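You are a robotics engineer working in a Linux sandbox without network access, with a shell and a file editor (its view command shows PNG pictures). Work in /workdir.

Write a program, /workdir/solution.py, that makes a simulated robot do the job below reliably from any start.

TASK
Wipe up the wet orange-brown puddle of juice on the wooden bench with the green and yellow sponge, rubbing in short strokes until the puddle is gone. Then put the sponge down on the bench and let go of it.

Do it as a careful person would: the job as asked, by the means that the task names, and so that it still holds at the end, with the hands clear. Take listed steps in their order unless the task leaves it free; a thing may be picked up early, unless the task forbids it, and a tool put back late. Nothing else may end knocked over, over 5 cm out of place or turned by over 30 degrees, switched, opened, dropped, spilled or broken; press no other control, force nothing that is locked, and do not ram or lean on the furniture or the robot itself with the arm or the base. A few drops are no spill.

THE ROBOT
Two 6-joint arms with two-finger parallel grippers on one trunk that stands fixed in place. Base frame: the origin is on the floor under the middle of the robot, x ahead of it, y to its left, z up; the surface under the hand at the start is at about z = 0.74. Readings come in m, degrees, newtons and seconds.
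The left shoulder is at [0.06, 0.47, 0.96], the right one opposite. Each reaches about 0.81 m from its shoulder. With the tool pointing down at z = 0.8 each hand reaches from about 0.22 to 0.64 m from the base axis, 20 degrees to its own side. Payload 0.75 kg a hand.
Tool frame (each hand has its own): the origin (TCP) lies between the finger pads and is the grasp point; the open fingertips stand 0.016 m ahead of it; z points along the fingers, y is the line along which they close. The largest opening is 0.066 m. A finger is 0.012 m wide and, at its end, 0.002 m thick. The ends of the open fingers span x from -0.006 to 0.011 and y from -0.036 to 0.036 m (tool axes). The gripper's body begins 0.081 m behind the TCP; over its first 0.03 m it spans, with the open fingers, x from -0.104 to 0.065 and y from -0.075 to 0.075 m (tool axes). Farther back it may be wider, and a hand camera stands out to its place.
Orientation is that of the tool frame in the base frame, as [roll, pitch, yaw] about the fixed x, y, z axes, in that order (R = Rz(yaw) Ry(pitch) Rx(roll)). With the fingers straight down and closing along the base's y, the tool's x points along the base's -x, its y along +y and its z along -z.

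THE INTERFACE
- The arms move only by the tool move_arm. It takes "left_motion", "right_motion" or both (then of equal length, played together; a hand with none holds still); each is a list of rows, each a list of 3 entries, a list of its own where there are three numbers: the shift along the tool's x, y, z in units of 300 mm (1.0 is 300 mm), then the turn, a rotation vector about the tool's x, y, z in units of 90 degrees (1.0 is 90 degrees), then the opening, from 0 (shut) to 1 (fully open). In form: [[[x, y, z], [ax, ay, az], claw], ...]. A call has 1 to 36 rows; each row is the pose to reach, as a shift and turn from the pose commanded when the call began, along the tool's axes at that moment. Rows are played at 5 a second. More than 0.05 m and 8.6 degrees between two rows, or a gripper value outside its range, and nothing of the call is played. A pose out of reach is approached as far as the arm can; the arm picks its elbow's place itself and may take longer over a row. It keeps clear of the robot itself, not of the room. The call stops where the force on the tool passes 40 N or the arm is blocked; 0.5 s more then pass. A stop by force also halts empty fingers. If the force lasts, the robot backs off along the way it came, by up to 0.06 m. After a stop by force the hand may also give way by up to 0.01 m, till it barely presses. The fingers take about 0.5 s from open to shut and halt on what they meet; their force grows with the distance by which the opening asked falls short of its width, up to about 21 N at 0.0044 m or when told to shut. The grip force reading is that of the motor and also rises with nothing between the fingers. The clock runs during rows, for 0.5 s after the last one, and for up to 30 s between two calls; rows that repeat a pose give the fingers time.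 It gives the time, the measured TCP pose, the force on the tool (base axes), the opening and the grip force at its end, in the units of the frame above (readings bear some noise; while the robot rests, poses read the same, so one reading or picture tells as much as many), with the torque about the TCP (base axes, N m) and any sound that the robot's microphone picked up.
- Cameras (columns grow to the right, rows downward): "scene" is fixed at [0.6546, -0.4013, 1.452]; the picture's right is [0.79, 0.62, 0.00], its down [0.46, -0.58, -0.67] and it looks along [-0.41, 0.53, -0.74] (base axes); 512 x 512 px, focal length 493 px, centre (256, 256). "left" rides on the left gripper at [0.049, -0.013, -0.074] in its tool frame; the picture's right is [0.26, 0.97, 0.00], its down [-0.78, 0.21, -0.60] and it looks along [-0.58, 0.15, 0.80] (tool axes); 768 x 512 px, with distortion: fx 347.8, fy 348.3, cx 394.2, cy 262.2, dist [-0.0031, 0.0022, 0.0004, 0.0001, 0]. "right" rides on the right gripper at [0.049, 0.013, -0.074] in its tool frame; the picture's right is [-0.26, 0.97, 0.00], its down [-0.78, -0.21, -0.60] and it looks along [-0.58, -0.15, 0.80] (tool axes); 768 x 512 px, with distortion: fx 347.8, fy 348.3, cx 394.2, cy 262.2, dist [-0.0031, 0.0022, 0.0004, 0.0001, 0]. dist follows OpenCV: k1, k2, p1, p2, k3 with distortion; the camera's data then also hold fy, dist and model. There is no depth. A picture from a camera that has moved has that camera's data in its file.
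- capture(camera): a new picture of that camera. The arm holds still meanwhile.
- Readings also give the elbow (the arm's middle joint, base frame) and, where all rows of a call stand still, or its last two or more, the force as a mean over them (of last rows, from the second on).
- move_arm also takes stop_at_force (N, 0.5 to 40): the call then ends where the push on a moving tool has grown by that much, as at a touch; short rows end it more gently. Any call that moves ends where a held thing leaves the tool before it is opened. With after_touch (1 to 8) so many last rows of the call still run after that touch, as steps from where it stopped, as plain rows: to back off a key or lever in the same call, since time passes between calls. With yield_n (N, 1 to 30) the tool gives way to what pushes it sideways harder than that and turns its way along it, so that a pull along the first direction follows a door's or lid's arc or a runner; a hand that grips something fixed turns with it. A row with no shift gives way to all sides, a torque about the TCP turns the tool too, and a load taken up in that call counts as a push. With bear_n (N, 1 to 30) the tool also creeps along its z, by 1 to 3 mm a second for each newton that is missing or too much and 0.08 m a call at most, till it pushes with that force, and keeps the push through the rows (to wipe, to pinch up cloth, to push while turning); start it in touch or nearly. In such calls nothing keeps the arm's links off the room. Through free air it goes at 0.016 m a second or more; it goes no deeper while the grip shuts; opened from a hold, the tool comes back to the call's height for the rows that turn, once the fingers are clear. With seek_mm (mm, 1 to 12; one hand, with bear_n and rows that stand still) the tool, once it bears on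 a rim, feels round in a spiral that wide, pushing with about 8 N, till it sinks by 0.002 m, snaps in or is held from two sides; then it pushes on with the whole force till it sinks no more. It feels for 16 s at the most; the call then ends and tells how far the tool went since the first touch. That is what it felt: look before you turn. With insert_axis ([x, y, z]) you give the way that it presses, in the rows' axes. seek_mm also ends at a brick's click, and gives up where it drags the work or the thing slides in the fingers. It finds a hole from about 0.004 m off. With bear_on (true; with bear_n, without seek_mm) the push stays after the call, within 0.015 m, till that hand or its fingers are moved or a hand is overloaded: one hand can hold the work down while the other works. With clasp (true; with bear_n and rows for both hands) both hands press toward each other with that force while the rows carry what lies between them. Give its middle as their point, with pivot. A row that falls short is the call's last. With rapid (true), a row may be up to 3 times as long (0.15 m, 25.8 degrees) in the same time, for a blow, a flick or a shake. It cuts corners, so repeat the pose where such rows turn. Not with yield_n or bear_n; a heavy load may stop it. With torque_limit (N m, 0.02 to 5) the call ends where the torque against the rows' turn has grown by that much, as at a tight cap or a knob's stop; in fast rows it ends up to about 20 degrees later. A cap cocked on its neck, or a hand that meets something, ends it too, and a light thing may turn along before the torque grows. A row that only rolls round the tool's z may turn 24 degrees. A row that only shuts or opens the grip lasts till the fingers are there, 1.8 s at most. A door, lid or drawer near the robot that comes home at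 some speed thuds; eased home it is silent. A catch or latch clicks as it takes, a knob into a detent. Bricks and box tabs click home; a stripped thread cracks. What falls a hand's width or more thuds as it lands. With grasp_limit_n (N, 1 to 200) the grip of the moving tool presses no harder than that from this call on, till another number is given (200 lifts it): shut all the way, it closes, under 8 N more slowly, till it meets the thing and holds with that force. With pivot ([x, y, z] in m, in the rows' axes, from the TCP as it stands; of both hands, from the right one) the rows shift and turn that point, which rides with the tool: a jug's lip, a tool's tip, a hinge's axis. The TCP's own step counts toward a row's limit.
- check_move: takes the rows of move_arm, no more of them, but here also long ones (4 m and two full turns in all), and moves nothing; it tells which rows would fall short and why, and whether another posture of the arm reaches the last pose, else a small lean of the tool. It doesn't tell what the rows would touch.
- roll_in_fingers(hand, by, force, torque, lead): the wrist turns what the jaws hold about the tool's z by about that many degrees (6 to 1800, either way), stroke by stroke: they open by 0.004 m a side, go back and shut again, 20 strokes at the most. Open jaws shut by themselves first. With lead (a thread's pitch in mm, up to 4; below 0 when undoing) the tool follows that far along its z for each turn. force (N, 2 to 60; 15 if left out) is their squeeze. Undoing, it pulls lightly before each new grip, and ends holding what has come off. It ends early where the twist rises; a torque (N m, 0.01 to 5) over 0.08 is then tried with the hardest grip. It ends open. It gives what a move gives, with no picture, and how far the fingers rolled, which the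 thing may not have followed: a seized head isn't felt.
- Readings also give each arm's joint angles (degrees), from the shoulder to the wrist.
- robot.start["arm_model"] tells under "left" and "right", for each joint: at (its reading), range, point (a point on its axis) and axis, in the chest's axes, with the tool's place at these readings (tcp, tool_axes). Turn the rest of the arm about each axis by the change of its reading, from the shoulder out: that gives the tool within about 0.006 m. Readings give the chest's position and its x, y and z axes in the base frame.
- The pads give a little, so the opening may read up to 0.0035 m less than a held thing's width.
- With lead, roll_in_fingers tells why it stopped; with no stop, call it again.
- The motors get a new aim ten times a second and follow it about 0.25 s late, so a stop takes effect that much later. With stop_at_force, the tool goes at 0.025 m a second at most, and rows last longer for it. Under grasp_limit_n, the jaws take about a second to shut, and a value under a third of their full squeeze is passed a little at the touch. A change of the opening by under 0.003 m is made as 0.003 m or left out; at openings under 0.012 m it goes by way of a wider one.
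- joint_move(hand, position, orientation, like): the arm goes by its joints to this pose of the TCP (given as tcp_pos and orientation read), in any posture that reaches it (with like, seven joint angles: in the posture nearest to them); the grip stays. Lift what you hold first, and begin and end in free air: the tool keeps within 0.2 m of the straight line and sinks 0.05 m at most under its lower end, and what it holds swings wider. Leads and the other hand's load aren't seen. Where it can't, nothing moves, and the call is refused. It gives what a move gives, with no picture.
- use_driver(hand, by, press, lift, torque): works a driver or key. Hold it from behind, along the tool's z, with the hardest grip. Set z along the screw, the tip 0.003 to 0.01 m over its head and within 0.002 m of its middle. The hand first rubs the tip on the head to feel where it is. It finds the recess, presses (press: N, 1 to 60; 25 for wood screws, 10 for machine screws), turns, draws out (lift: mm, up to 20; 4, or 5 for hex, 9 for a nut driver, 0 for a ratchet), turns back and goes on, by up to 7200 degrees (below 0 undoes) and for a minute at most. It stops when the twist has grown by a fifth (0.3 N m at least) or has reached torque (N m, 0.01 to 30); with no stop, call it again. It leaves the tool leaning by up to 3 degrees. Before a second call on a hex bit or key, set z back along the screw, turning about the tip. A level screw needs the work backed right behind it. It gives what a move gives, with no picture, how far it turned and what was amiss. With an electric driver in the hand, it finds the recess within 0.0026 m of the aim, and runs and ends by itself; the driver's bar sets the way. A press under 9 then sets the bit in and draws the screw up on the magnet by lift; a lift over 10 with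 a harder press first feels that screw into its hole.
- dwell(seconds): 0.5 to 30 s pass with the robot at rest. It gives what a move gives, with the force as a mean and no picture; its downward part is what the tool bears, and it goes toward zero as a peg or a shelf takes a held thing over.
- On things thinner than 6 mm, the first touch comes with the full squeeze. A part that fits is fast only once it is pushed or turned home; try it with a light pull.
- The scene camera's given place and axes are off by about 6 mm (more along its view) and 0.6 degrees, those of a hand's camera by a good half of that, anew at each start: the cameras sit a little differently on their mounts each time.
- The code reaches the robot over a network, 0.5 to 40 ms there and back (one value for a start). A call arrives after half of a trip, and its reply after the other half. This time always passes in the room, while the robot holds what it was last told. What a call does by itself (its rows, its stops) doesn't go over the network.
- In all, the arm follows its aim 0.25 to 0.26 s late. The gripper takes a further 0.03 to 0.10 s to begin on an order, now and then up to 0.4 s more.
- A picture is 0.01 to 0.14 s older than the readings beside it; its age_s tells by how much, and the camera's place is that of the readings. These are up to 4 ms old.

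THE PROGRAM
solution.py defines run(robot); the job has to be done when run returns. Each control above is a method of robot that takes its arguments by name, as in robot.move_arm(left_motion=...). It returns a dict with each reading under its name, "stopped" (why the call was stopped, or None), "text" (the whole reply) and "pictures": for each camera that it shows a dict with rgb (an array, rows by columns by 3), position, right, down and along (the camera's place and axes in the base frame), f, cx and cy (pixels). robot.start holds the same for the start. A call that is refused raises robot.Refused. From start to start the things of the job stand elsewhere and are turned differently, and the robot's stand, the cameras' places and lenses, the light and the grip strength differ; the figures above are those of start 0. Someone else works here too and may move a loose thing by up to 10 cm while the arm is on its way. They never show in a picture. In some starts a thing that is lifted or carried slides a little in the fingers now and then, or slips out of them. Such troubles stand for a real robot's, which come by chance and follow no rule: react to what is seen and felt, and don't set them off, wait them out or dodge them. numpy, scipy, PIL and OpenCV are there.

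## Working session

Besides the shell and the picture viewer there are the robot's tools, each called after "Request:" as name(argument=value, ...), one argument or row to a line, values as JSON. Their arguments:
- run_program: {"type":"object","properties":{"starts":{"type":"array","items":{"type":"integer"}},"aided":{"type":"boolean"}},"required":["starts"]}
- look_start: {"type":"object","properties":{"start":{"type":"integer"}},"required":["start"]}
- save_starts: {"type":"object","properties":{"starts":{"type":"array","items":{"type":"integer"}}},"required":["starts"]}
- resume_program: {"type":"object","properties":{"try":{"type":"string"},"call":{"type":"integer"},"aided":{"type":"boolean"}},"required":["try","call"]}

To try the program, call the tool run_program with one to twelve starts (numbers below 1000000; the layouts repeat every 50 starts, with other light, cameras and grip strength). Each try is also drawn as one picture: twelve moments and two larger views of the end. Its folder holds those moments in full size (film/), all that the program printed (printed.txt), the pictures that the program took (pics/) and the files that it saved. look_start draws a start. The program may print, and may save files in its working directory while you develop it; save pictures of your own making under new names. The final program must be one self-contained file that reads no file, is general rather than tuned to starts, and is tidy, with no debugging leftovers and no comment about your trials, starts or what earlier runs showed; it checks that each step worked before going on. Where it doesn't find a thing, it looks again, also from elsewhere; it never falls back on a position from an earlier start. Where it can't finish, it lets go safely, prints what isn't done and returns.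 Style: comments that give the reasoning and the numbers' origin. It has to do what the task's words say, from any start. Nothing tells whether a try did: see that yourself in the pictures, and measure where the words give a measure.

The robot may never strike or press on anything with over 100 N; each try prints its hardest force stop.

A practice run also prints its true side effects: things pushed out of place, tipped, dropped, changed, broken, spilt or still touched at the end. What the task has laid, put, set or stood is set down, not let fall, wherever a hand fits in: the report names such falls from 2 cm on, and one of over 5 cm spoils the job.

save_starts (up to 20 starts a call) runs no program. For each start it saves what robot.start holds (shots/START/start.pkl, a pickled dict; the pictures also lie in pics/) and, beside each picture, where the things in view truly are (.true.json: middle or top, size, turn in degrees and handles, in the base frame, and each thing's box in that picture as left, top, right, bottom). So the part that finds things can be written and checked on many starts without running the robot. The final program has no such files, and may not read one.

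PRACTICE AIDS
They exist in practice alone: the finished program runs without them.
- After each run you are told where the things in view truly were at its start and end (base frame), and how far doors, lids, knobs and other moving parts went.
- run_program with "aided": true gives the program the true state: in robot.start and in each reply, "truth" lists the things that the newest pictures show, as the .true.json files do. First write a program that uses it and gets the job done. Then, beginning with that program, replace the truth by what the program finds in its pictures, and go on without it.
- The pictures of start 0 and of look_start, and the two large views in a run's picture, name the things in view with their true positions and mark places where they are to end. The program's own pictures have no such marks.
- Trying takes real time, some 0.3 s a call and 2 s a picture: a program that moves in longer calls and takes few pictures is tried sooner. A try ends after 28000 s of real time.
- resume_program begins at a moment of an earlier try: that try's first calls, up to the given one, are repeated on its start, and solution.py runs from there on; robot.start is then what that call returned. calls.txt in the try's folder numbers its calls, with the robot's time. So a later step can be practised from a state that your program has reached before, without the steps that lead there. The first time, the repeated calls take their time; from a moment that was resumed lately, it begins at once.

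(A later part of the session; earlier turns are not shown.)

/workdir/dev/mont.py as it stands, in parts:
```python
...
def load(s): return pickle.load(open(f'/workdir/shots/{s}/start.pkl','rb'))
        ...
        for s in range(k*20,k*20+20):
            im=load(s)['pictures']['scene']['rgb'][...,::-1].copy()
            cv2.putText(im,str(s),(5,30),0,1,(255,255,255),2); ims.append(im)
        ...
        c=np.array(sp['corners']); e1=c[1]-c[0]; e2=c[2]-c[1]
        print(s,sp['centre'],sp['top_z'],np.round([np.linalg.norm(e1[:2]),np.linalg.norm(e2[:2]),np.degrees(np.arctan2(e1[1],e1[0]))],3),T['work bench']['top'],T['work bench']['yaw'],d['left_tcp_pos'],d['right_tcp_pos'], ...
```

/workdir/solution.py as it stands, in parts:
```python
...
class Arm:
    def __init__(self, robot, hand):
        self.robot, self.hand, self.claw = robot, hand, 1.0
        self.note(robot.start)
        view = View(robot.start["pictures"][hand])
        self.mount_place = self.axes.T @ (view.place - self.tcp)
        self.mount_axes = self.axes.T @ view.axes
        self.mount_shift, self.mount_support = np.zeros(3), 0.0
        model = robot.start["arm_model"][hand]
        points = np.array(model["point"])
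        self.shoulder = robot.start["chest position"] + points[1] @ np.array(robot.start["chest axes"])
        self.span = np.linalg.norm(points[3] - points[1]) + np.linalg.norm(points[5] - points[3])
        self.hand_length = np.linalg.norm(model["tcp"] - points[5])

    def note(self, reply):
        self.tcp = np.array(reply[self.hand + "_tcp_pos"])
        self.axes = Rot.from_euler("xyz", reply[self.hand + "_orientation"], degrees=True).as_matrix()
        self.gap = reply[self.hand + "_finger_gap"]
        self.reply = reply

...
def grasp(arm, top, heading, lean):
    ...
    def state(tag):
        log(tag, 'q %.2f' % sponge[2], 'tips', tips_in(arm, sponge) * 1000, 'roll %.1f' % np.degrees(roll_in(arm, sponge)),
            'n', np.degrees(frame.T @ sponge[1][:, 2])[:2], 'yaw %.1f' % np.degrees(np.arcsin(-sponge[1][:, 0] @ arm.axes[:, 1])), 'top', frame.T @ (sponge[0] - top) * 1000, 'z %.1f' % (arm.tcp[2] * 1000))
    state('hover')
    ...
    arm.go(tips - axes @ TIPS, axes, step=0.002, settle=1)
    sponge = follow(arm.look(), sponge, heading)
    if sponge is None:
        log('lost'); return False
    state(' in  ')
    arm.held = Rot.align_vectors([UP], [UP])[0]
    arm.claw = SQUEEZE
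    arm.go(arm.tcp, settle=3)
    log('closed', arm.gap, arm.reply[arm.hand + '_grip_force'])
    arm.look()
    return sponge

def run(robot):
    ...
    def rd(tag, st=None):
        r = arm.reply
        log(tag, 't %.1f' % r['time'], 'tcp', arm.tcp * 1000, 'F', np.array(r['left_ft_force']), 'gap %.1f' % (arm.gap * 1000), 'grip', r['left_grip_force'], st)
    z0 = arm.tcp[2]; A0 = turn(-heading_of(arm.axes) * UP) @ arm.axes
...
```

```bash
cd /workdir; cat > dev/main.py <<'E'
from collections import namedtuple
from functools import partial

import cv2
import numpy as np
from scipy.ndimage import distance_transform_edt, map_coordinates
from scipy.spatial.transform import Rotation as Rot

UP = np.array([0.0, 0.0, 1.0])
BENCH_Z = 0.74
LENGTH, WIDTH, HEIGHT = 0.094, 0.064, 0.032
CORNER, PAD = 0.0075, 0.006
FINGER = np.array([[0.0128, 0.0425, -0.004], [0.0092, 0.0327, 0.016],
                   [-0.0011, 0.0326, 0.016], [-0.0113, 0.0353, -0.014]])
TIPS = np.array([0.004, 0.0, 0.016])
CELL = 0.002
MAP = np.stack(np.meshgrid(np.arange(0.12, 0.72, CELL), np.arange(-0.46, 0.46, CELL), indexing="ij"), -1)
ROLL = np.radians(8)
DEPTH = 0.018
SQUEEZE = 0.68
STROKE = 0.06
MARGIN = 0.025

np.set_printoptions(precision=1, suppress=True, linewidth=200)  #DBG
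_out = open('log.txt', 'w')  #DBG
def log(*a): print(*a, file=_out, flush=True)  #DBG
def state(tag, arm, sponge):  #DBG
    if sponge is None: return log(tag, arm.shot, 'NONE')  #DBG
    H = turn(heading_of(arm.axes) * UP).T  #DBG
    log('  %-6s' % tag, '#%d' % arm.shot, 'q %.2f' % sponge.support, 'tips', tips_in(arm, sponge) * 1000, 'roll %.1f' % np.degrees(roll_in(arm, sponge)),  #DBG
        'yaw %.1f' % np.degrees(np.arcsin(-sponge.axes[:, 0] @ arm.axes[:, 1])), 'n', np.degrees(H @ sponge.axes[:, 2])[:2], 'top', sponge.top * 1000, 'z %.1f' % (arm.tcp[2] * 1000))  #DBG
def reading(tag, arm):  #DBG
    r = arm.reply  #DBG
    log('  %-6s' % tag, 't %.1f' % r['time'], 'tcp', arm.tcp * 1000, 'F', np.array(r[arm.hand + '_ft_force']), 'gap %.1f' % (r[arm.hand + '_finger_gap'] * 1000), 'grip', arm.grip, r.get('stopped') or '')  #DBG

Sponge = namedtuple("Sponge", "top axes support")


class Slipped(Exception):
    pass


class Stuck(Exception):
    pass


def turn(vector):
    return Rot.from_rotvec(vector).as_matrix()


def turn_of(matrix):
    return Rot.from_matrix(matrix).as_rotvec()


def wrap(angle):
    return (angle + np.pi) % (2 * np.pi) - np.pi


def bearing(vector):
    return np.arctan2(vector[1], vector[0])


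def angle_between(a, b):
    return np.arccos(np.clip(a @ b, -1, 1))


def tool_axes(heading, lean, roll=0.0):
    return turn(heading * UP) @ turn([roll, 0, 0]) @ turn([0, -lean, 0]) @ np.diag([-1.0, 1.0, -1.0])


def heading_of(axes):
    return bearing(axes[:, 1]) - np.pi / 2


class View:
    def __init__(self, picture):
        self.rgb = picture["rgb"].astype(np.float32)
        self.place = np.array(picture["position"], float)
        self.axes = Rot.from_matrix(np.c_[picture["right"], picture["down"], picture["along"]]).as_matrix()
        self.focal = np.array([picture["f"], picture.get("fy", picture["f"])])
        self.centre = np.array([picture["cx"], picture["cy"]])

    def project(self, points):
        local = (points - self.place) @ self.axes
        return self.centre + self.focal * local[..., :2] / np.maximum(local[..., 2:], 1e-3)

    def from_above(self, z):
        uv = self.project(np.dstack([MAP, np.full(MAP.shape[:2], z)])).astype(np.float32)
        return cv2.remap(self.rgb, uv[..., 0], uv[..., 1], cv2.INTER_LINEAR)


def sample(image, uv):
    return map_coordinates(image, [uv[..., 1], uv[..., 0]], order=1, cval=np.nan)


def brightness(rgb):
    return cv2.GaussianBlur(np.log(rgb[..., 0] + 6), (0, 0), 1.0)


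def greenness(rgb):
    r, g, _ = cv2.split(rgb)
    return cv2.GaussianBlur((g - r) / (g + r + 4), (0, 0), 1.2)


def normals(tangents):
    return np.c_[tangents[:, 1], -tangents[:, 0]] / np.linalg.norm(tangents, axis=1, keepdims=True)


def find_edges(read, uv, outward, reach):
    steps = np.arange(-reach - 2, reach + 2.01, 0.5)
    values = read(uv[:, None] + steps[:, None] * outward[:, None])
    rise, steps = np.nan_to_num(values[:, 8:] - values[:, :-8]), steps[4:-4]
    top = rise.max(1)
    weight = np.clip(rise - 0.6 * top[:, None], 0, None) * (abs(steps - steps[rise.argmax(1), None]) <= 3)
    offset = (weight * steps).sum(1) / (weight.sum(1) + 1e-9)
    return uv + offset[:, None] * outward, top, np.isfinite(values).all(1)


def fit_outline(outline, start, spread, reaches):
    x = start.copy()
    for reach in reaches:
        model, outward, read = outline(x)
        edges, rise, inside = find_edges(read, model(x), outward, reach)
        seen = inside & (rise > 0.12)

        def miss(x):
            return ((model(x) - edges) * outward).sum(1)

        for k in range(4):
            r = miss(x)
            slope = np.stack([miss(x + 1e-5 * e) - r for e in np.eye(len(x))], 1) / 1e-5
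            weight = 0.3 * seen / (1 + (r / max(0.7, reach / (2 + 2 * k))) ** 2)
            x = x - np.linalg.solve(slope.T @ (weight[:, None] * slope) + np.diag(spread ** -2.0),
                                    slope.T @ (weight * r) + (x - start) / spread ** 2)
    return x, np.sum(seen & (abs(miss(x)) < 2)) / max(inside.sum(), 0.75 * len(inside))


def fit_fingers(view, tcp, axes):
    read = partial(sample, brightness(view.rgb))
    points, along = [], []
    for side in (1, -1):
        corners = FINGER * [1, side, 1]
        for a, b in zip(corners[:-1], corners[1:]):
            points += [a + t * (b - a) for t in np.linspace(0.15, 0.85, 14)]
            along += [side * (a - b)] * 14
    points, along = np.array(points), np.array(along)

    def model(shift):
        return view.project(tcp + (points - shift) @ axes.T)

    outward = normals(model(-0.01 * along) - model(0))
    steps = np.arange(-0.012, 0.0121, 0.001)
    shifts = np.stack(np.meshgrid(steps, steps, steps[::2]), -1).reshape(-1, 1, 3)
    uv, out = model(shifts)[:, ::2], 3 * outward[::2]
    contrast = np.clip(read(uv + out) - read(uv - out), -0.5, 0.6).sum(1)
    return fit_outline(lambda shift: (model, outward, read), shifts[np.nanargmax(contrast), 0],
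                       np.full(3, 0.01), (6, 3))


def pad_corners():
    arcs = []
    for k, signs in enumerate(((1, 1), (-1, 1), (-1, -1), (1, -1))):
        angles = np.radians(np.arange(0, 91, 15) + 90 * k)
        arcs.append(signs * (np.array([LENGTH, WIDTH]) / 2 - CORNER)
                    + CORNER * np.c_[np.cos(angles), np.sin(angles)])
    ring = np.vstack(arcs)
    return np.vstack([np.c_[ring, np.full(len(ring), z)] for z in (0, -PAD)])


def fit_sponge(view, top, axes, spread, reaches):
    body, green, light = pad_corners(), greenness(view.rgb), brightness(view.rgb)

    def pixels(x, points):
        return view.project(top + x[:3] + points @ (turn(x[3:]) @ axes).T)

    def outline(x):
        uv = pixels(x, body)
        hull = cv2.convexHull(uv.astype(np.float32), returnPoints=False)[:, 0]
        hull = np.r_[hull, hull[0]]
        sides = np.diff(uv[hull], axis=0)
        way = np.r_[0, np.cumsum(np.linalg.norm(sides, axis=1))]
        at = (np.arange(160) + 0.5) / 160 * way[-1]
        points = np.stack([np.interp(at, way, column) for column in body[hull].T], 1)
        outward = normals(sides[np.searchsorted(way, at) - 1])
        flank = ((pixels(x, points) - pixels(x, points * [1, 1, 0])) * outward).sum(1, keepdims=True) > 2.5
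        return (partial(pixels, points=points), outward,
                lambda uv: np.where(flank, 0.5 * sample(light, uv), -sample(green, uv)))

    x, support = fit_outline(outline, np.zeros(6), np.array(spread), reaches)
    return Sponge(top + x[:3], turn(x[3:]) @ axes, support)


def blobs(mask, smallest):
    opened = cv2.morphologyEx(mask.astype(np.uint8), cv2.MORPH_OPEN, np.ones((smallest, smallest), np.uint8))
    count, labels = cv2.connectedComponents(opened)
    return [labels == k for k in range(1, count)]


def green_patches(view):
    rgb = cv2.blur(view.from_above(BENCH_Z + HEIGHT), (2, 2))
    found = []
    for blob in blobs((greenness(rgb) > 0.02) & (rgb[..., 2] < 0.75 * rgb[..., 1]), 5):
        area = blob.sum() * CELL ** 2
        if not 0.3 < area / (LENGTH * WIDTH) < 2.0:
            continue
        box = cv2.boxPoints(cv2.minAreaRect((1000 * MAP[blob]).astype(np.float32))) / 1000
        short, long = sorted((box[1] - box[0], box[2] - box[1]), key=np.linalg.norm)
        if np.linalg.norm(long) < 1.6 * LENGTH and area > 0.6 * np.linalg.norm(long) * np.linalg.norm(short):
            found.append((np.r_[box.mean(0), BENCH_Z + HEIGHT], bearing(long)))
    return found


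def find_sponge(view, fixed=False):
    spread = [0.02, 0.02, 0.02, 0.005, 0.005, 0.3] if fixed else [0.02, 0.02, 0.015, 0.06, 0.06, 0.3]
    fits = []
    for top, heading in green_patches(view):
        size = view.focal[0] * WIDTH / np.linalg.norm(top - view.place)
        reaches = [max(3, round(size * share)) for share in (0.25, 0.15, 0.06, 0.03, 0.01)]
        fits += [fit_sponge(view, top, turn((heading + extra) * UP), spread, reaches) for extra in (0, np.pi / 2)]
    best = max(fits, key=lambda fit: fit.support, default=None)
    if best is None or best.support < 0.6:
        return None
    if fixed:
        ray = best.top - view.place
        return best._replace(top=view.place + ray * (BENCH_Z + HEIGHT - view.place[2]) / ray[2])
    return best


def follow_sponge(view, last):
    fit = fit_sponge(view, last.top, last.axes, [0.01] * 3 + [0.06] * 3, (30, 15, 8, 5, 3))
    if fit.support < 0.8 and (anew := find_sponge(view)) and anew.support > fit.support:
        fit = facing(anew, bearing(last.axes[:, 0]))
    return fit if fit.support > 0.55 else None


def facing(sponge, heading):
    ahead = sponge.axes[:, 0] @ turn(heading * UP)[:, 0] > 0
    return sponge if ahead else sponge._replace(axes=sponge.axes @ turn(np.pi * UP))


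def redness(view):
    r, g, b = cv2.split(cv2.GaussianBlur(view.from_above(BENCH_Z), (0, 0), 1.0))
    light, hue = np.log(r + 2) - 4.5, np.log((g + 2) / (r + 2))
    wood = (r > 20) & (hue < -0.15) & (hue > -0.9) & (b < 0.7 * g)
    terms = np.dstack([np.ones_like(light), light, light ** 2])
    a, y = terms[wood][::7], hue[wood][::7]
    weight = np.ones(len(y))
    for _ in range(8):
        curve = np.linalg.lstsq(a * weight[:, None], y * weight, rcond=None)[0]
        weight = (1 + ((a @ curve - y) / 0.03) ** 2) ** -0.5
    return np.where(r > 0.3 * np.percentile(r[r > 0], 95), terms @ curve - hue, np.nan)


def find_puddle(view):
    best = max(blobs(redness(view) > 0.1, 5), key=np.sum, default=None)
    return best if best is not None and 0.0025 < best.sum() * CELL ** 2 < 0.02 else None


def middle(mask):
    return np.r_[MAP[mask].mean(0), BENCH_Z]


def distance_to(mask):
    return CELL * distance_transform_edt(~mask)


class Arm:
    def __init__(self, robot, hand):
        self.robot, self.hand, self.claw = robot, hand, 1.0
        self.note(robot.start)
        view = View(robot.start["pictures"][hand])
        self.mount_place = self.axes.T @ (view.place - self.tcp)
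        self.mount_axes = self.axes.T @ view.axes
        self.mount_shift, self.mount_support = np.zeros(3), 0.0
        model = robot.start["arm_model"][hand]
        points = np.array(model["point"])
        self.shoulder = robot.start["chest position"] + points[1] @ np.array(robot.start["chest axes"])
        self.span = np.linalg.norm(points[3] - points[1]) + np.linalg.norm(points[5] - points[3])
        self.hand_length = np.linalg.norm(model["tcp"] - points[5])
        self.rest_z = self.posture = None

    def note(self, reply):
        self.tcp = np.array(reply[self.hand + "_tcp_pos"])
        self.axes = Rot.from_euler("xyz", reply[self.hand + "_orientation"], degrees=True).as_matrix()
        self.grip = reply[self.hand + "_grip_force"]
        self.reply = reply  #DBG

    def motion(self, poses):
        return {self.hand + "_motion": [[(self.axes.T @ (tcp - self.tcp) / 0.3).tolist(),
                                         (turn_of(self.axes.T @ axes) / (np.pi / 2)).tolist(), self.claw]
                                        for tcp, axes in poses]}

    def play(self, poses, **options):
        reply = self.robot.move_arm(**self.motion(poses), **options)
        self.note(reply)
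        if reply["stopped"]: reading('STOP', self)  #DBG
        return reply["stopped"]

    def outward(self, point):
        return bearing(point - self.shoulder)

    def line(self, start, end, step=0.03):
        (p, a), (q, b) = start, end
        yaw = (wrap(heading_of(b) - self.outward(q)) + self.outward(q)
               - wrap(heading_of(a) - self.outward(p)) - self.outward(p))
        rest = turn_of(turn(-yaw * UP) @ b @ a.T)
        count = int(np.ceil(max(np.linalg.norm(q - p) / step, (abs(yaw) + np.linalg.norm(rest)) / np.radians(8), 1)))
        return [(p + t * (q - p), turn(t * yaw * UP) @ turn(t * rest) @ a) for t in np.arange(1, count + 1) / count]

    def go(self, tcp, axes=None, step=0.03, settle=1, **options):
        end = tcp, self.axes if axes is None else axes
        poses = self.line((self.tcp, self.axes), end, step)
        if len(poses) + settle > 36:
            if stopped := self.play(poses[:len(poses) // 2], **options):
                return stopped
            poses = self.line((self.tcp, self.axes), end, step)[:36 - settle]
        return self.play(poses + poses[-1:] * settle, **options)

    def spare_reach(self, tcp, axes):
        return self.span - np.linalg.norm(tcp - self.hand_length * axes[:, 2] - self.shoulder, axis=-1)

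    def can_reach(self, poses):
        path = self.line((self.tcp, self.axes), poses[0], step=0.1)[::3] + poses
        text = self.robot.check_move(**self.motion(path))["text"]
        if "every row is in reach" not in text: log('  check:', text[:300])  #DBG
        return "every row is in reach" in text

    def set_claw(self, claw):
        self.claw = claw
        self.go(self.tcp, settle=3)

    def rise(self):
        if self.tcp[2] < BENCH_Z + 0.12:
            self.go(np.r_[self.tcp[:2], BENCH_Z + 0.16])

    def park(self):
        tcp = np.array([0.30, 0.36 * np.sign(self.shoulder[1]), BENCH_Z + 0.26])
        if np.linalg.norm(tcp - self.tcp) > 0.03:
            self.rise()
            self.go(tcp, tool_axes(self.outward(tcp), 0), step=0.04, settle=0)

    def look(self):
        view = View(self.robot.capture(camera=self.hand)["pictures"][self.hand])
        self.robot.shots = self.shot = getattr(self.robot, 'shots', 0) + 1  #DBG
        self.axes = view.axes @ self.mount_axes.T
        self.tcp = view.place - self.axes @ self.mount_place
        if self.claw == 1.0 and self.mount_support < 0.95:
            shift, support = fit_fingers(view, self.tcp, self.axes)
            log('  mount', self.hand, shift * 1000, '%.2f' % support)  #DBG
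            if support > max(self.mount_support, 0.5):
                self.mount_shift, self.mount_support = shift, support
        view.place = view.place + self.axes @ self.mount_shift
        return view

    def look_at(self, point):
        frame = turn(self.outward(point) * UP)
        self.rise()
        self.go(point + frame @ [-0.2, 0, 0.19], frame @ tool_axes(0, np.radians(15)), step=0.04, settle=2)
        return self.look()


def tips_in(arm, sponge):
    return sponge.axes.T @ (arm.tcp + arm.axes @ TIPS - sponge.top)


def roll_in(arm, sponge):
    return np.arcsin(sponge.axes[:, 2] @ arm.axes[:, 1])


def levelled(sponge):
    return Rot.align_vectors([UP], [sponge.axes[:, 2]])[0].as_matrix()


def push_side(arm, top, heading):
    return 1 if turn(heading * UP)[:, 1] @ (top - arm.shoulder) > 0 else -1


def approach_point(height, lean, side):
    back = height * np.tan(lean) + np.clip(0.5 * (height - 0.02), 0, 0.025)
    return np.array([-back, -side * (0.8 * min(height, 0.025) - 0.001), height])


def grasp_poses(arm, top, heading, lean):
    side, frame = push_side(arm, top, heading), turn(heading * UP)
    rolled, upright = tool_axes(heading, lean, side * ROLL), tool_axes(heading, lean)
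    return [(top + frame @ approach_point(0.08, lean, side) - rolled @ TIPS, rolled),
            (top - rolled @ TIPS, rolled),
            (top + frame @ [0, side * 0.01, -DEPTH] - upright @ TIPS, upright)]


def descend(arm, sponge, lean):
    side = push_side(arm, sponge.top, heading_of(arm.axes))
    for height in (0.045, 0.025, 0.015, 0.008):
        high = height > 0.02
        axes = sponge.axes @ tool_axes(0, lean, side * ROLL) if high else arm.axes
        aim = sponge.top + sponge.axes @ approach_point(height, lean, side) - axes @ TIPS
        arm.go(arm.tcp + levelled(sponge) @ (aim - arm.tcp), axes, step=0.015 if high else 0.006, settle=2)
        last, sponge = sponge, follow_sponge(arm.look(), sponge)
        state('down', arm, sponge)  #DBG
        if sponge is None or disturbed(sponge, last):
            return None
    return sponge


def disturbed(sponge, last):
    return np.linalg.norm(sponge.top - last.top) > 0.015 or np.linalg.norm(turn_of(sponge.axes @ last.axes.T)) > 0.14


def slip_over(arm, sponge):
    side, level = np.sign(roll_in(arm, sponge)), levelled(sponge) @ sponge.axes
    for _ in range(12):
        _, across, height = tips_in(arm, sponge) * [1, side, 1]
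        half = 0.033 * abs(np.sin(roll_in(arm, sponge)))
        if height < -half - 0.002:
            break
        drop = 0.004 if across > -0.0003 else np.clip(height + half - 0.004, 0, 0.004)
        push = 0.0032 if height < half else np.clip(0.0005 - across, 0, 0.0032)
        arm.go(arm.tcp + level @ [0, side * push, -drop], step=0.003)
        last, sponge = sponge, follow_sponge(arm.look(), sponge)
        state('diag', arm, sponge)  #DBG
        if sponge is None or disturbed(sponge, last):
            return None
    else:
        return None
    axes = turn(-roll_in(arm, sponge) * level[:, 0]) @ arm.axes
    arm.go(arm.tcp + (arm.axes - axes) @ TIPS - (DEPTH + height) * UP, axes, step=0.002)
    sponge = follow_sponge(arm.look(), sponge)
    state('in', arm, sponge)  #DBG
    return sponge if sponge and tips_in(arm, sponge)[2] < -0.012 and abs(roll_in(arm, sponge)) < ROLL else None


def back_out(arm):
    arm.go(arm.tcp + turn(heading_of(arm.axes) * UP) @ [-0.065, 0, 0.025], step=0.006)


def holding(arm):
    return arm.grip > 2.0


def carry(arm, point, height):
    arm.go(np.r_[point[:2], arm.rest_z + height], turn(arm.outward(point) * UP) @ arm.posture,
           step=0.02 if height > 0.01 else 0.005)
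    reading('carry', arm)  #DBG
    if not holding(arm):
        raise Slipped


def lift(arm):
    arm.go(np.r_[arm.tcp[:2], arm.rest_z + 0.035], step=0.008)
    reading('lift', arm)  #DBG
    if not holding(arm):
        raise Slipped


def spread_over(low, high, cover):
    count = int(np.ceil((high - low) / cover - 1))
    return np.linspace(low + cover, high - cover, count) if count > 1 else [(low + high) / 2]


def rubbing_places(arm, cells, margin):
    frame = turn(arm.outward(np.r_[cells.mean(0), 0]) * UP)[:, :2]
    local = cells @ frame[:2]
    low, high = local.min(0) - margin, local.max(0) + margin
    centres = spread_over(low[1], high[1], STROKE / 2 + 0.022)
    return [frame @ [lane, centre] for k, lane in enumerate(spread_over(low[0], high[0], 0.042))
            for centre in (centres[::-1] if k % 2 else centres)], frame[:, 1]


def rub(arm, cells, margin):
    places, across = rubbing_places(arm, cells, margin)
    log('rub', len(places), 'places', np.array(places)[[0, -1], :2].ravel() * 1000)  #DBG
    carry(arm, places[0], 0.02)
    carry(arm, places[0], 0.003)
    arm.play([(arm.tcp, arm.axes)] * 4, bear_n=3)
    axes = turn((bearing(across) - np.pi / 2) * UP) @ arm.posture
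    for place in places:
        centre = place + arm.tcp[2] * UP
        ends = [(centre + way * STROKE / 2 * across, axes) for way in (-1, 1, -1, 1, -1, 0)]
        poses = [pose for a, b in zip([(arm.tcp, arm.axes)] + ends, ends) for pose in arm.line(a, b, step=0.021)]
        arm.play(poses[:36], bear_n=3)
        reading('rub', arm)  #DBG
        if not holding(arm):
            raise Slipped
    lift(arm)


def put_down(arm, spot):
    for _ in range(4):
        carry(arm, spot, 0.02)
        carry(arm, spot, 0.003)
        arm.play([(arm.tcp, arm.axes)] * 6, bear_n=1)
        reading('touch', arm)  #DBG
        arm.set_claw(1.0)
        frame = turn(heading_of(arm.axes) * UP)
        laid = follow_sponge(arm.look(), Sponge(arm.tcp + arm.axes @ TIPS + DEPTH * UP, frame, 0))
        state('open', arm, laid)  #DBG
        back_out(arm)
        view = arm.look()
        sponge = follow_sponge(view, laid) if laid else find_sponge(view)
        state('out', arm, sponge)  #DBG
        if sponge is None or tips_in(arm, facing(sponge, bearing(frame[:, 0])))[0] < -LENGTH / 2:
            arm.rise()
            return sponge
        arm.set_claw(SQUEEZE)
    raise Stuck("the sponge does not come out of the open fingers")


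class Job:
    def __init__(self, robot):
        self.robot = robot
        self.left, self.right = Arm(robot, "left"), Arm(robot, "right")
        self.wiped = False

    def other(self, arm):
        return self.right if arm is self.left else self.left

    def scene(self):
        return View(self.robot.capture(camera="scene")["pictures"]["scene"])

    def views(self):
        self.left.park()
        self.right.park()
        yield self.scene(), True
        for arm in (self.right, self.left):
            for x, y in ((0.42, 0.1), (0.36, -0.08), (0.52, 0.0), (0.48, 0.28)):
                yield arm.look_at(np.array([x, y * np.sign(arm.shoulder[1]), BENCH_Z])), False
            arm.park()

    def search_puddle(self):
        for view, _ in self.views():
            if (puddle := find_puddle(view)) is not None:
                return view, puddle
        raise Stuck("no puddle is to be seen")

    def search_sponge(self):
        for view, fixed in self.views():
            if sponge := find_sponge(view, fixed):
                log('search found', fixed, sponge.top * 1000, sponge.support)  #DBG
                return sponge
        raise Stuck("the sponge is not to be seen lying flat on the bench")

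    def choose_spot(self, view, puddle, sponge):
        points = np.dstack([MAP, np.full(MAP.shape[:2], BENCH_Z + HEIGHT)])
        spare = np.minimum(*(arm.spare_reach(points, tool_axes(0, 0)) for arm in (self.left, self.right)))
        strange = (abs(redness(view)) > 0.08) & (np.linalg.norm(MAP - sponge.top[:2], axis=2) > 0.09)
        clutter = cv2.blur(strange.astype(np.float32), (65, 65))
        score = np.minimum(spare, 0.08) + np.minimum(distance_to(puddle), 0.09) - 0.3 * clutter
        score[(MAP[..., 0] < 0.30) | (spare < 0.02)] = -np.inf
        return points[np.unravel_index(score.argmax(), score.shape)]

    def grasp_options(self, sponge, wet):
        far = np.array(rubbing_places(self.left, wet, MARGIN)[0]) + (BENCH_Z + HEIGHT) * UP
        options = []
        for arm in (self.left, self.right):
            for heading in bearing(sponge.axes[:, 0]) + np.array([0, np.pi]):
                swing = abs(wrap(heading - arm.outward(sponge.top)))
                for lean in np.radians([5, 15, 25, 35, -5, -15, -25]):
                    spare = min(arm.spare_reach(*pose) for pose in grasp_poses(arm, sponge.top, heading, lean))
                    wipes = arm is self.left and arm.spare_reach(
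                        far, tool_axes(arm.outward(far.mean(0)), lean)).min() > 0.015
                    cost = abs(lean - 0.12) + 0.3 * max(swing - 1.2, 0) + 20 * max(0.03 - spare, 0) + 0.45 * (not wipes)
                    if spare > 0.005 and swing < 2.4:
                        options.append((cost, arm, heading, lean, wipes))
        return [option[1:] for option in sorted(options, key=lambda option: option[0])]

    def plan_grasp(self, sponge, wet):
        for arm, heading, lean, wipes in self.grasp_options(sponge, wet):
            self.other(arm).park()
            arm.rise()
            if arm.can_reach(grasp_poses(arm, sponge.top, heading, lean)):
                return arm, heading, lean, wipes
        raise Stuck("the sponge lies out of reach")

    def grasp(self, sponge, wet):
        for _ in range(8):
            sponge = sponge or self.search_sponge()
            arm, heading, lean, wipes = self.plan_grasp(sponge, wet)
            log('grasp', arm.hand, 'top', sponge.top * 1000, 'swing %.0f lean %.0f' % (np.degrees(wrap(heading - arm.outward(sponge.top))), np.degrees(lean)), 'wipes', wipes)  #DBG
            arm.go(*grasp_poses(arm, sponge.top, heading, lean)[0])
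            expected, sponge = facing(sponge, heading), find_sponge(arm.look())
            if sponge is None:
                log('  NOT SEEN')  #DBG
                continue
            sponge = facing(sponge, heading)
            state('hover', arm, sponge)  #DBG
            if (np.linalg.norm((sponge.top - expected.top)[:2]) > 0.035
                    or angle_between(sponge.axes[:, 0], expected.axes[:, 0]) > 0.3):
                log('  MOVED')  #DBG
                continue
            sponge = descend(arm, sponge, lean)
            sponge = sponge and slip_over(arm, sponge)
            if sponge:
                arm.set_claw(SQUEEZE)
                reading('shut', arm)  #DBG
                if holding(arm):
                    arm.rest_z, arm.posture = arm.tcp[2], turn(-heading_of(arm.axes) * UP) @ arm.axes
                    return arm, wipes
                arm.set_claw(1.0)
            log('  RETRY')  #DBG
            back_out(arm)
            arm.rise()
            sponge = find_sponge(arm.look())
        raise Stuck("the sponge could not be gripped")

    def juice_left(self, centre, reference):
        red = redness(self.right.look_at(centre))
        self.right.park()
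        np.savez_compressed('red%d' % self.right.shot, red=red, ref=reference)  #DBG
        spots = blobs((red > 0.08) & (distance_to(reference) < 0.02), 2)
        log('left', [int(s.sum() * 4) for s in spots], 'max %.3f' % np.nanmax(red[reference]), 'mean %.3f' % np.nanmean(red[reference]), 'nan %.2f' % np.isnan(red[reference]).mean())  #DBG
        return MAP[np.any(spots, axis=0)] + (centre - middle(reference))[:2] if spots else None

    def work(self):
        view = View(self.robot.start["pictures"]["scene"])
        sponge, puddle = find_sponge(view, fixed=True), find_puddle(view)
        if puddle is None:
            view, puddle = self.search_puddle()
        sponge = sponge or self.search_sponge()
        centre, wet, spot = middle(puddle), MAP[puddle], self.choose_spot(view, puddle, sponge)
        self.left.park()
        reference = find_puddle(self.right.look_at(centre))
        log('puddle', centre * 1000, puddle.sum() * 4, 'ref', None if reference is None else (middle(reference) * 1000, reference.sum() * 4), 'spot', spot * 1000)  #DBG
        if reference is None:
            reference = distance_to(puddle) < 0.03
        rounds = 0
        for _ in range(8):
            arm, wipes = self.grasp(sponge, wet)
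            try:
                lift(arm)
                while wipes and not self.wiped and rounds < 6:
                    rub(arm, wet, MARGIN + 0.005 * rounds)
                    rounds += 1
                    carry(arm, centre - 0.15 * turn(arm.outward(centre) * UP)[:, 0], 0.015)
                    rest = self.juice_left(centre, reference)
                    self.wiped, wet = rest is None, wet if rest is None else rest
                sponge = put_down(arm, spot)
            except Slipped:
                log('  SLIPPED')  #DBG
                arm.rise()
                arm.set_claw(1.0)
                sponge = None
                continue
            if self.wiped or rounds == 6:
                return
        raise Stuck("the sponge keeps slipping out of the fingers")


def run(robot):
    job = Job(robot)
    try:
        job.work()
    except Stuck as why:
        print("Not done:", why)
        log("Not done:", why)  #DBG
    job.left.park()
    job.right.park()
    log('END wiped', job.wiped, job.left.reply['time'])  #DBG
E
cp dev/main.py solution.py; cd dev; python3 - <<'E'
from mont import *
import main
from main import *
class R: pass
for s in range(40):
    R.start=load(s); j=Job(R); v=View(R.start['pictures']['scene']); sp=find_sponge(v,True); p=find_puddle(v)
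    o=j.grasp_options(sp,MAP[p])[0]; spot=j.choose_spot(v,p,sp)
    o2=j.grasp_options(Sponge(spot,turn(j.right.outward(spot)*UP),1),MAP[p])[0]
    print(s,'%.2f'%sp.support,sp.top[:2]*1000,middle(p)[:2]*1000,p.sum()*4,'spot',spot[:2]*1000,o[0].hand,round(np.degrees(wrap(o[1]-o[0].outward(sp.top)))),round(np.degrees(o[2])),o[3],'|',o2[0].hand,round(np.degrees(wrap(o2[1]-o2[0].outward(spot)))),round(np.degrees(o2[2])),o2[3],len(rubbing_places(j.left,MAP[p],MARGIN)[0]))
E
```

```text
0 0.99 [281.  -96.5] [501.  123.1] 5592 spot [300.   0.] left 45 15 True | left -54 5 True 6
1 1.00 [403.1 -38.8] [394.8 148. ] 5056 spot [300.   0.] right -32 5 False | left -54 5 True 6
2 1.00 [ 355.  -109.1] [447.1 157.6] 5236 spot [300.   0.] left 17 25 True | left -54 5 True 6
3 1.00 [ 462.9 -134.4] [401.7  89.8] 4928 spot [300.   0.] right 88 5 False | left -54 5 True 6
4 1.00 [283.9 -36.6] [502.  107.1] 5144 spot [300.   0.] left -3 5 True | left -54 5 True 6
5 1.00 [ 247.4 -164.5] [397.8 104.2] 5344 spot [300.   0.] right -42 5 False | left -54 5 True 6
6 1.00 [494.9  -8.9] [447.9 110.9] 5268 spot [300.   0.] left -1 25 True | left -54 5 True 6
7 1.00 [ 514.2 -109.8] [442.2 106.8] 5336 spot [300.   0.] right -20 5 False | left -54 5 True 6
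8 0.91 [ 323.4 -272.6] [405.8  52. ] 5076 spot [300.   0.] right 7 5 False | left -54 5 True 6
9 1.00 [ 412.9 -165.5] [406.5 118.5] 5200 spot [300.   0.] right 48 5 False | left -54 5 True 6
10 1.00 [280.6 -44.6] [396.  93.] 4804 spot [300.   0.] left 28 5 True | left -54 5 True 6
11 1.00 [407.9 -15.2] [459.3 100.2] 5368 spot [300.   0.] left 24 15 True | left -54 5 True 6
12 1.00 [ 362. -220.] [390.3  60.8] 5272 spot [300. -18.] right 56 5 False | left -54 5 True 6
13 1.00 [ 377.7 -124.9] [405.1 102.1] 5320 spot [300.   0.] right -58 5 False | left -54 5 True 6
14 1.00 [ 406.6 -127.6] [401.9  66.1] 5108 spot [300.   0.] left 16 35 True | left -54 5 True 6
15 1.00 [419.2   2.8] [405.6 152.1] 5328 spot [300.   0.] left -85 5 True | left -54 5 True 6
16 1.00 [ 324.4 -161.7] [448.5  43.5] 4948 spot [300.   0.] right -73 5 False | left -54 15 True 6
17 1.00 [ 473.3 -108.4] [410.9  99. ] 5092 spot [300.   0.] right -89 5 False | left -54 5 True 6
18 1.00 [483.9  36.8] [438.9 159.3] 5004 spot [300.   0.] left 7 15 True | left -54 5 True 6
19 1.00 [264.3  68.5] [454.2 155.6] 4576 spot [300.   0.] left -86 5 True | left -54 5 True 6
20 1.00 [ 451.9 -144. ] [441.2 122.8] 5560 spot [300.   0.] right 34 5 False | left -54 5 True 6
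21 1.00 [432.7 -84.4] [403.6  60.3] 5460 spot [300.   0.] right 2 5 False | left -54 5 True 6
22 1.00 [344.  -92.2] [397.4 105.4] 5272 spot [300.   0.] left -46 25 True | left -54 5 True 6
23 1.00 [ 357.4 -183.7] [402.1 108.2] 5504 spot [300.   0.] right -1 5 False | left -54 5 True 6
24 1.00 [437.4 -90.9] [396.2 164.7] 5500 spot [300.   0.] right -9 5 False | left -54 5 True 6
25 1.00 [ 414.2 -129.6] [412.4 102.6] 5116 spot [300.   0.] right 72 5 False | left -54 5 True 6
26 1.00 [ 403.4 -159.7] [400.5 119.1] 5476 spot [300.   0.] right 50 5 False | left -54 5 True 6
27 1.00 [268.9 -75.2] [412.1  50.1] 5140 spot [300.   0.] left 54 15 True | left -54 5 True 6
28 1.00 [ 238.7 -164.4] [400.6 113.8] 5312 spot [300.   0.] right -62 5 False | left -54 5 True 6
29 1.00 [279.6   8.2] [404.5 145.5] 5156 spot [300.   0.] left 24 5 True | left -54 5 True 6
30 1.00 [358.3 -28.7] [402.7 111.5] 5312 spot [300.   0.] left 3 5 True | left -54 5 True 6
31 1.00 [279.  119.1] [406. 169.] 5432 spot [300.   0.] left -67 5 True | left -54 5 True 6
32 1.00 [ 395.5 -155.3] [463.7  57.1] 5324 spot [300.   0.] right 22 5 False | left -54 15 True 6
33 1.00 [456.8 -22.4] [404.9 116.8] 4956 spot [300.   0.] left 45 25 True | left -54 5 True 6
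34 1.00 [ 392.8 -183.2] [399.7  60.7] 5376 spot [300.   0.] right 20 5 False | left -54 5 True 6
35 1.00 [254.5 -40.7] [458.5 150.8] 5008 spot [300.   0.] left 67 5 True | left -54 5 True 6
36 1.00 [312.2  29.5] [409.2 100. ] 5040 spot [300.   0.] left -28 5 True | left -54 5 True 6
37 1.00 [ 390.7 -213.4] [421.2  98.7] 5032 spot [300.   0.] right -80 5 False | left -54 5 True 6
38 1.00 [ 448.2 -142.1] [405.6 105.8] 4956 spot [300.   0.] right 14 5 False | left -54 5 True 6
39 1.00 [ 383.3 -177.5] [393.  103.1] 5440 spot [300.   0.] right -3 5 False | left -54 5 True 6
```

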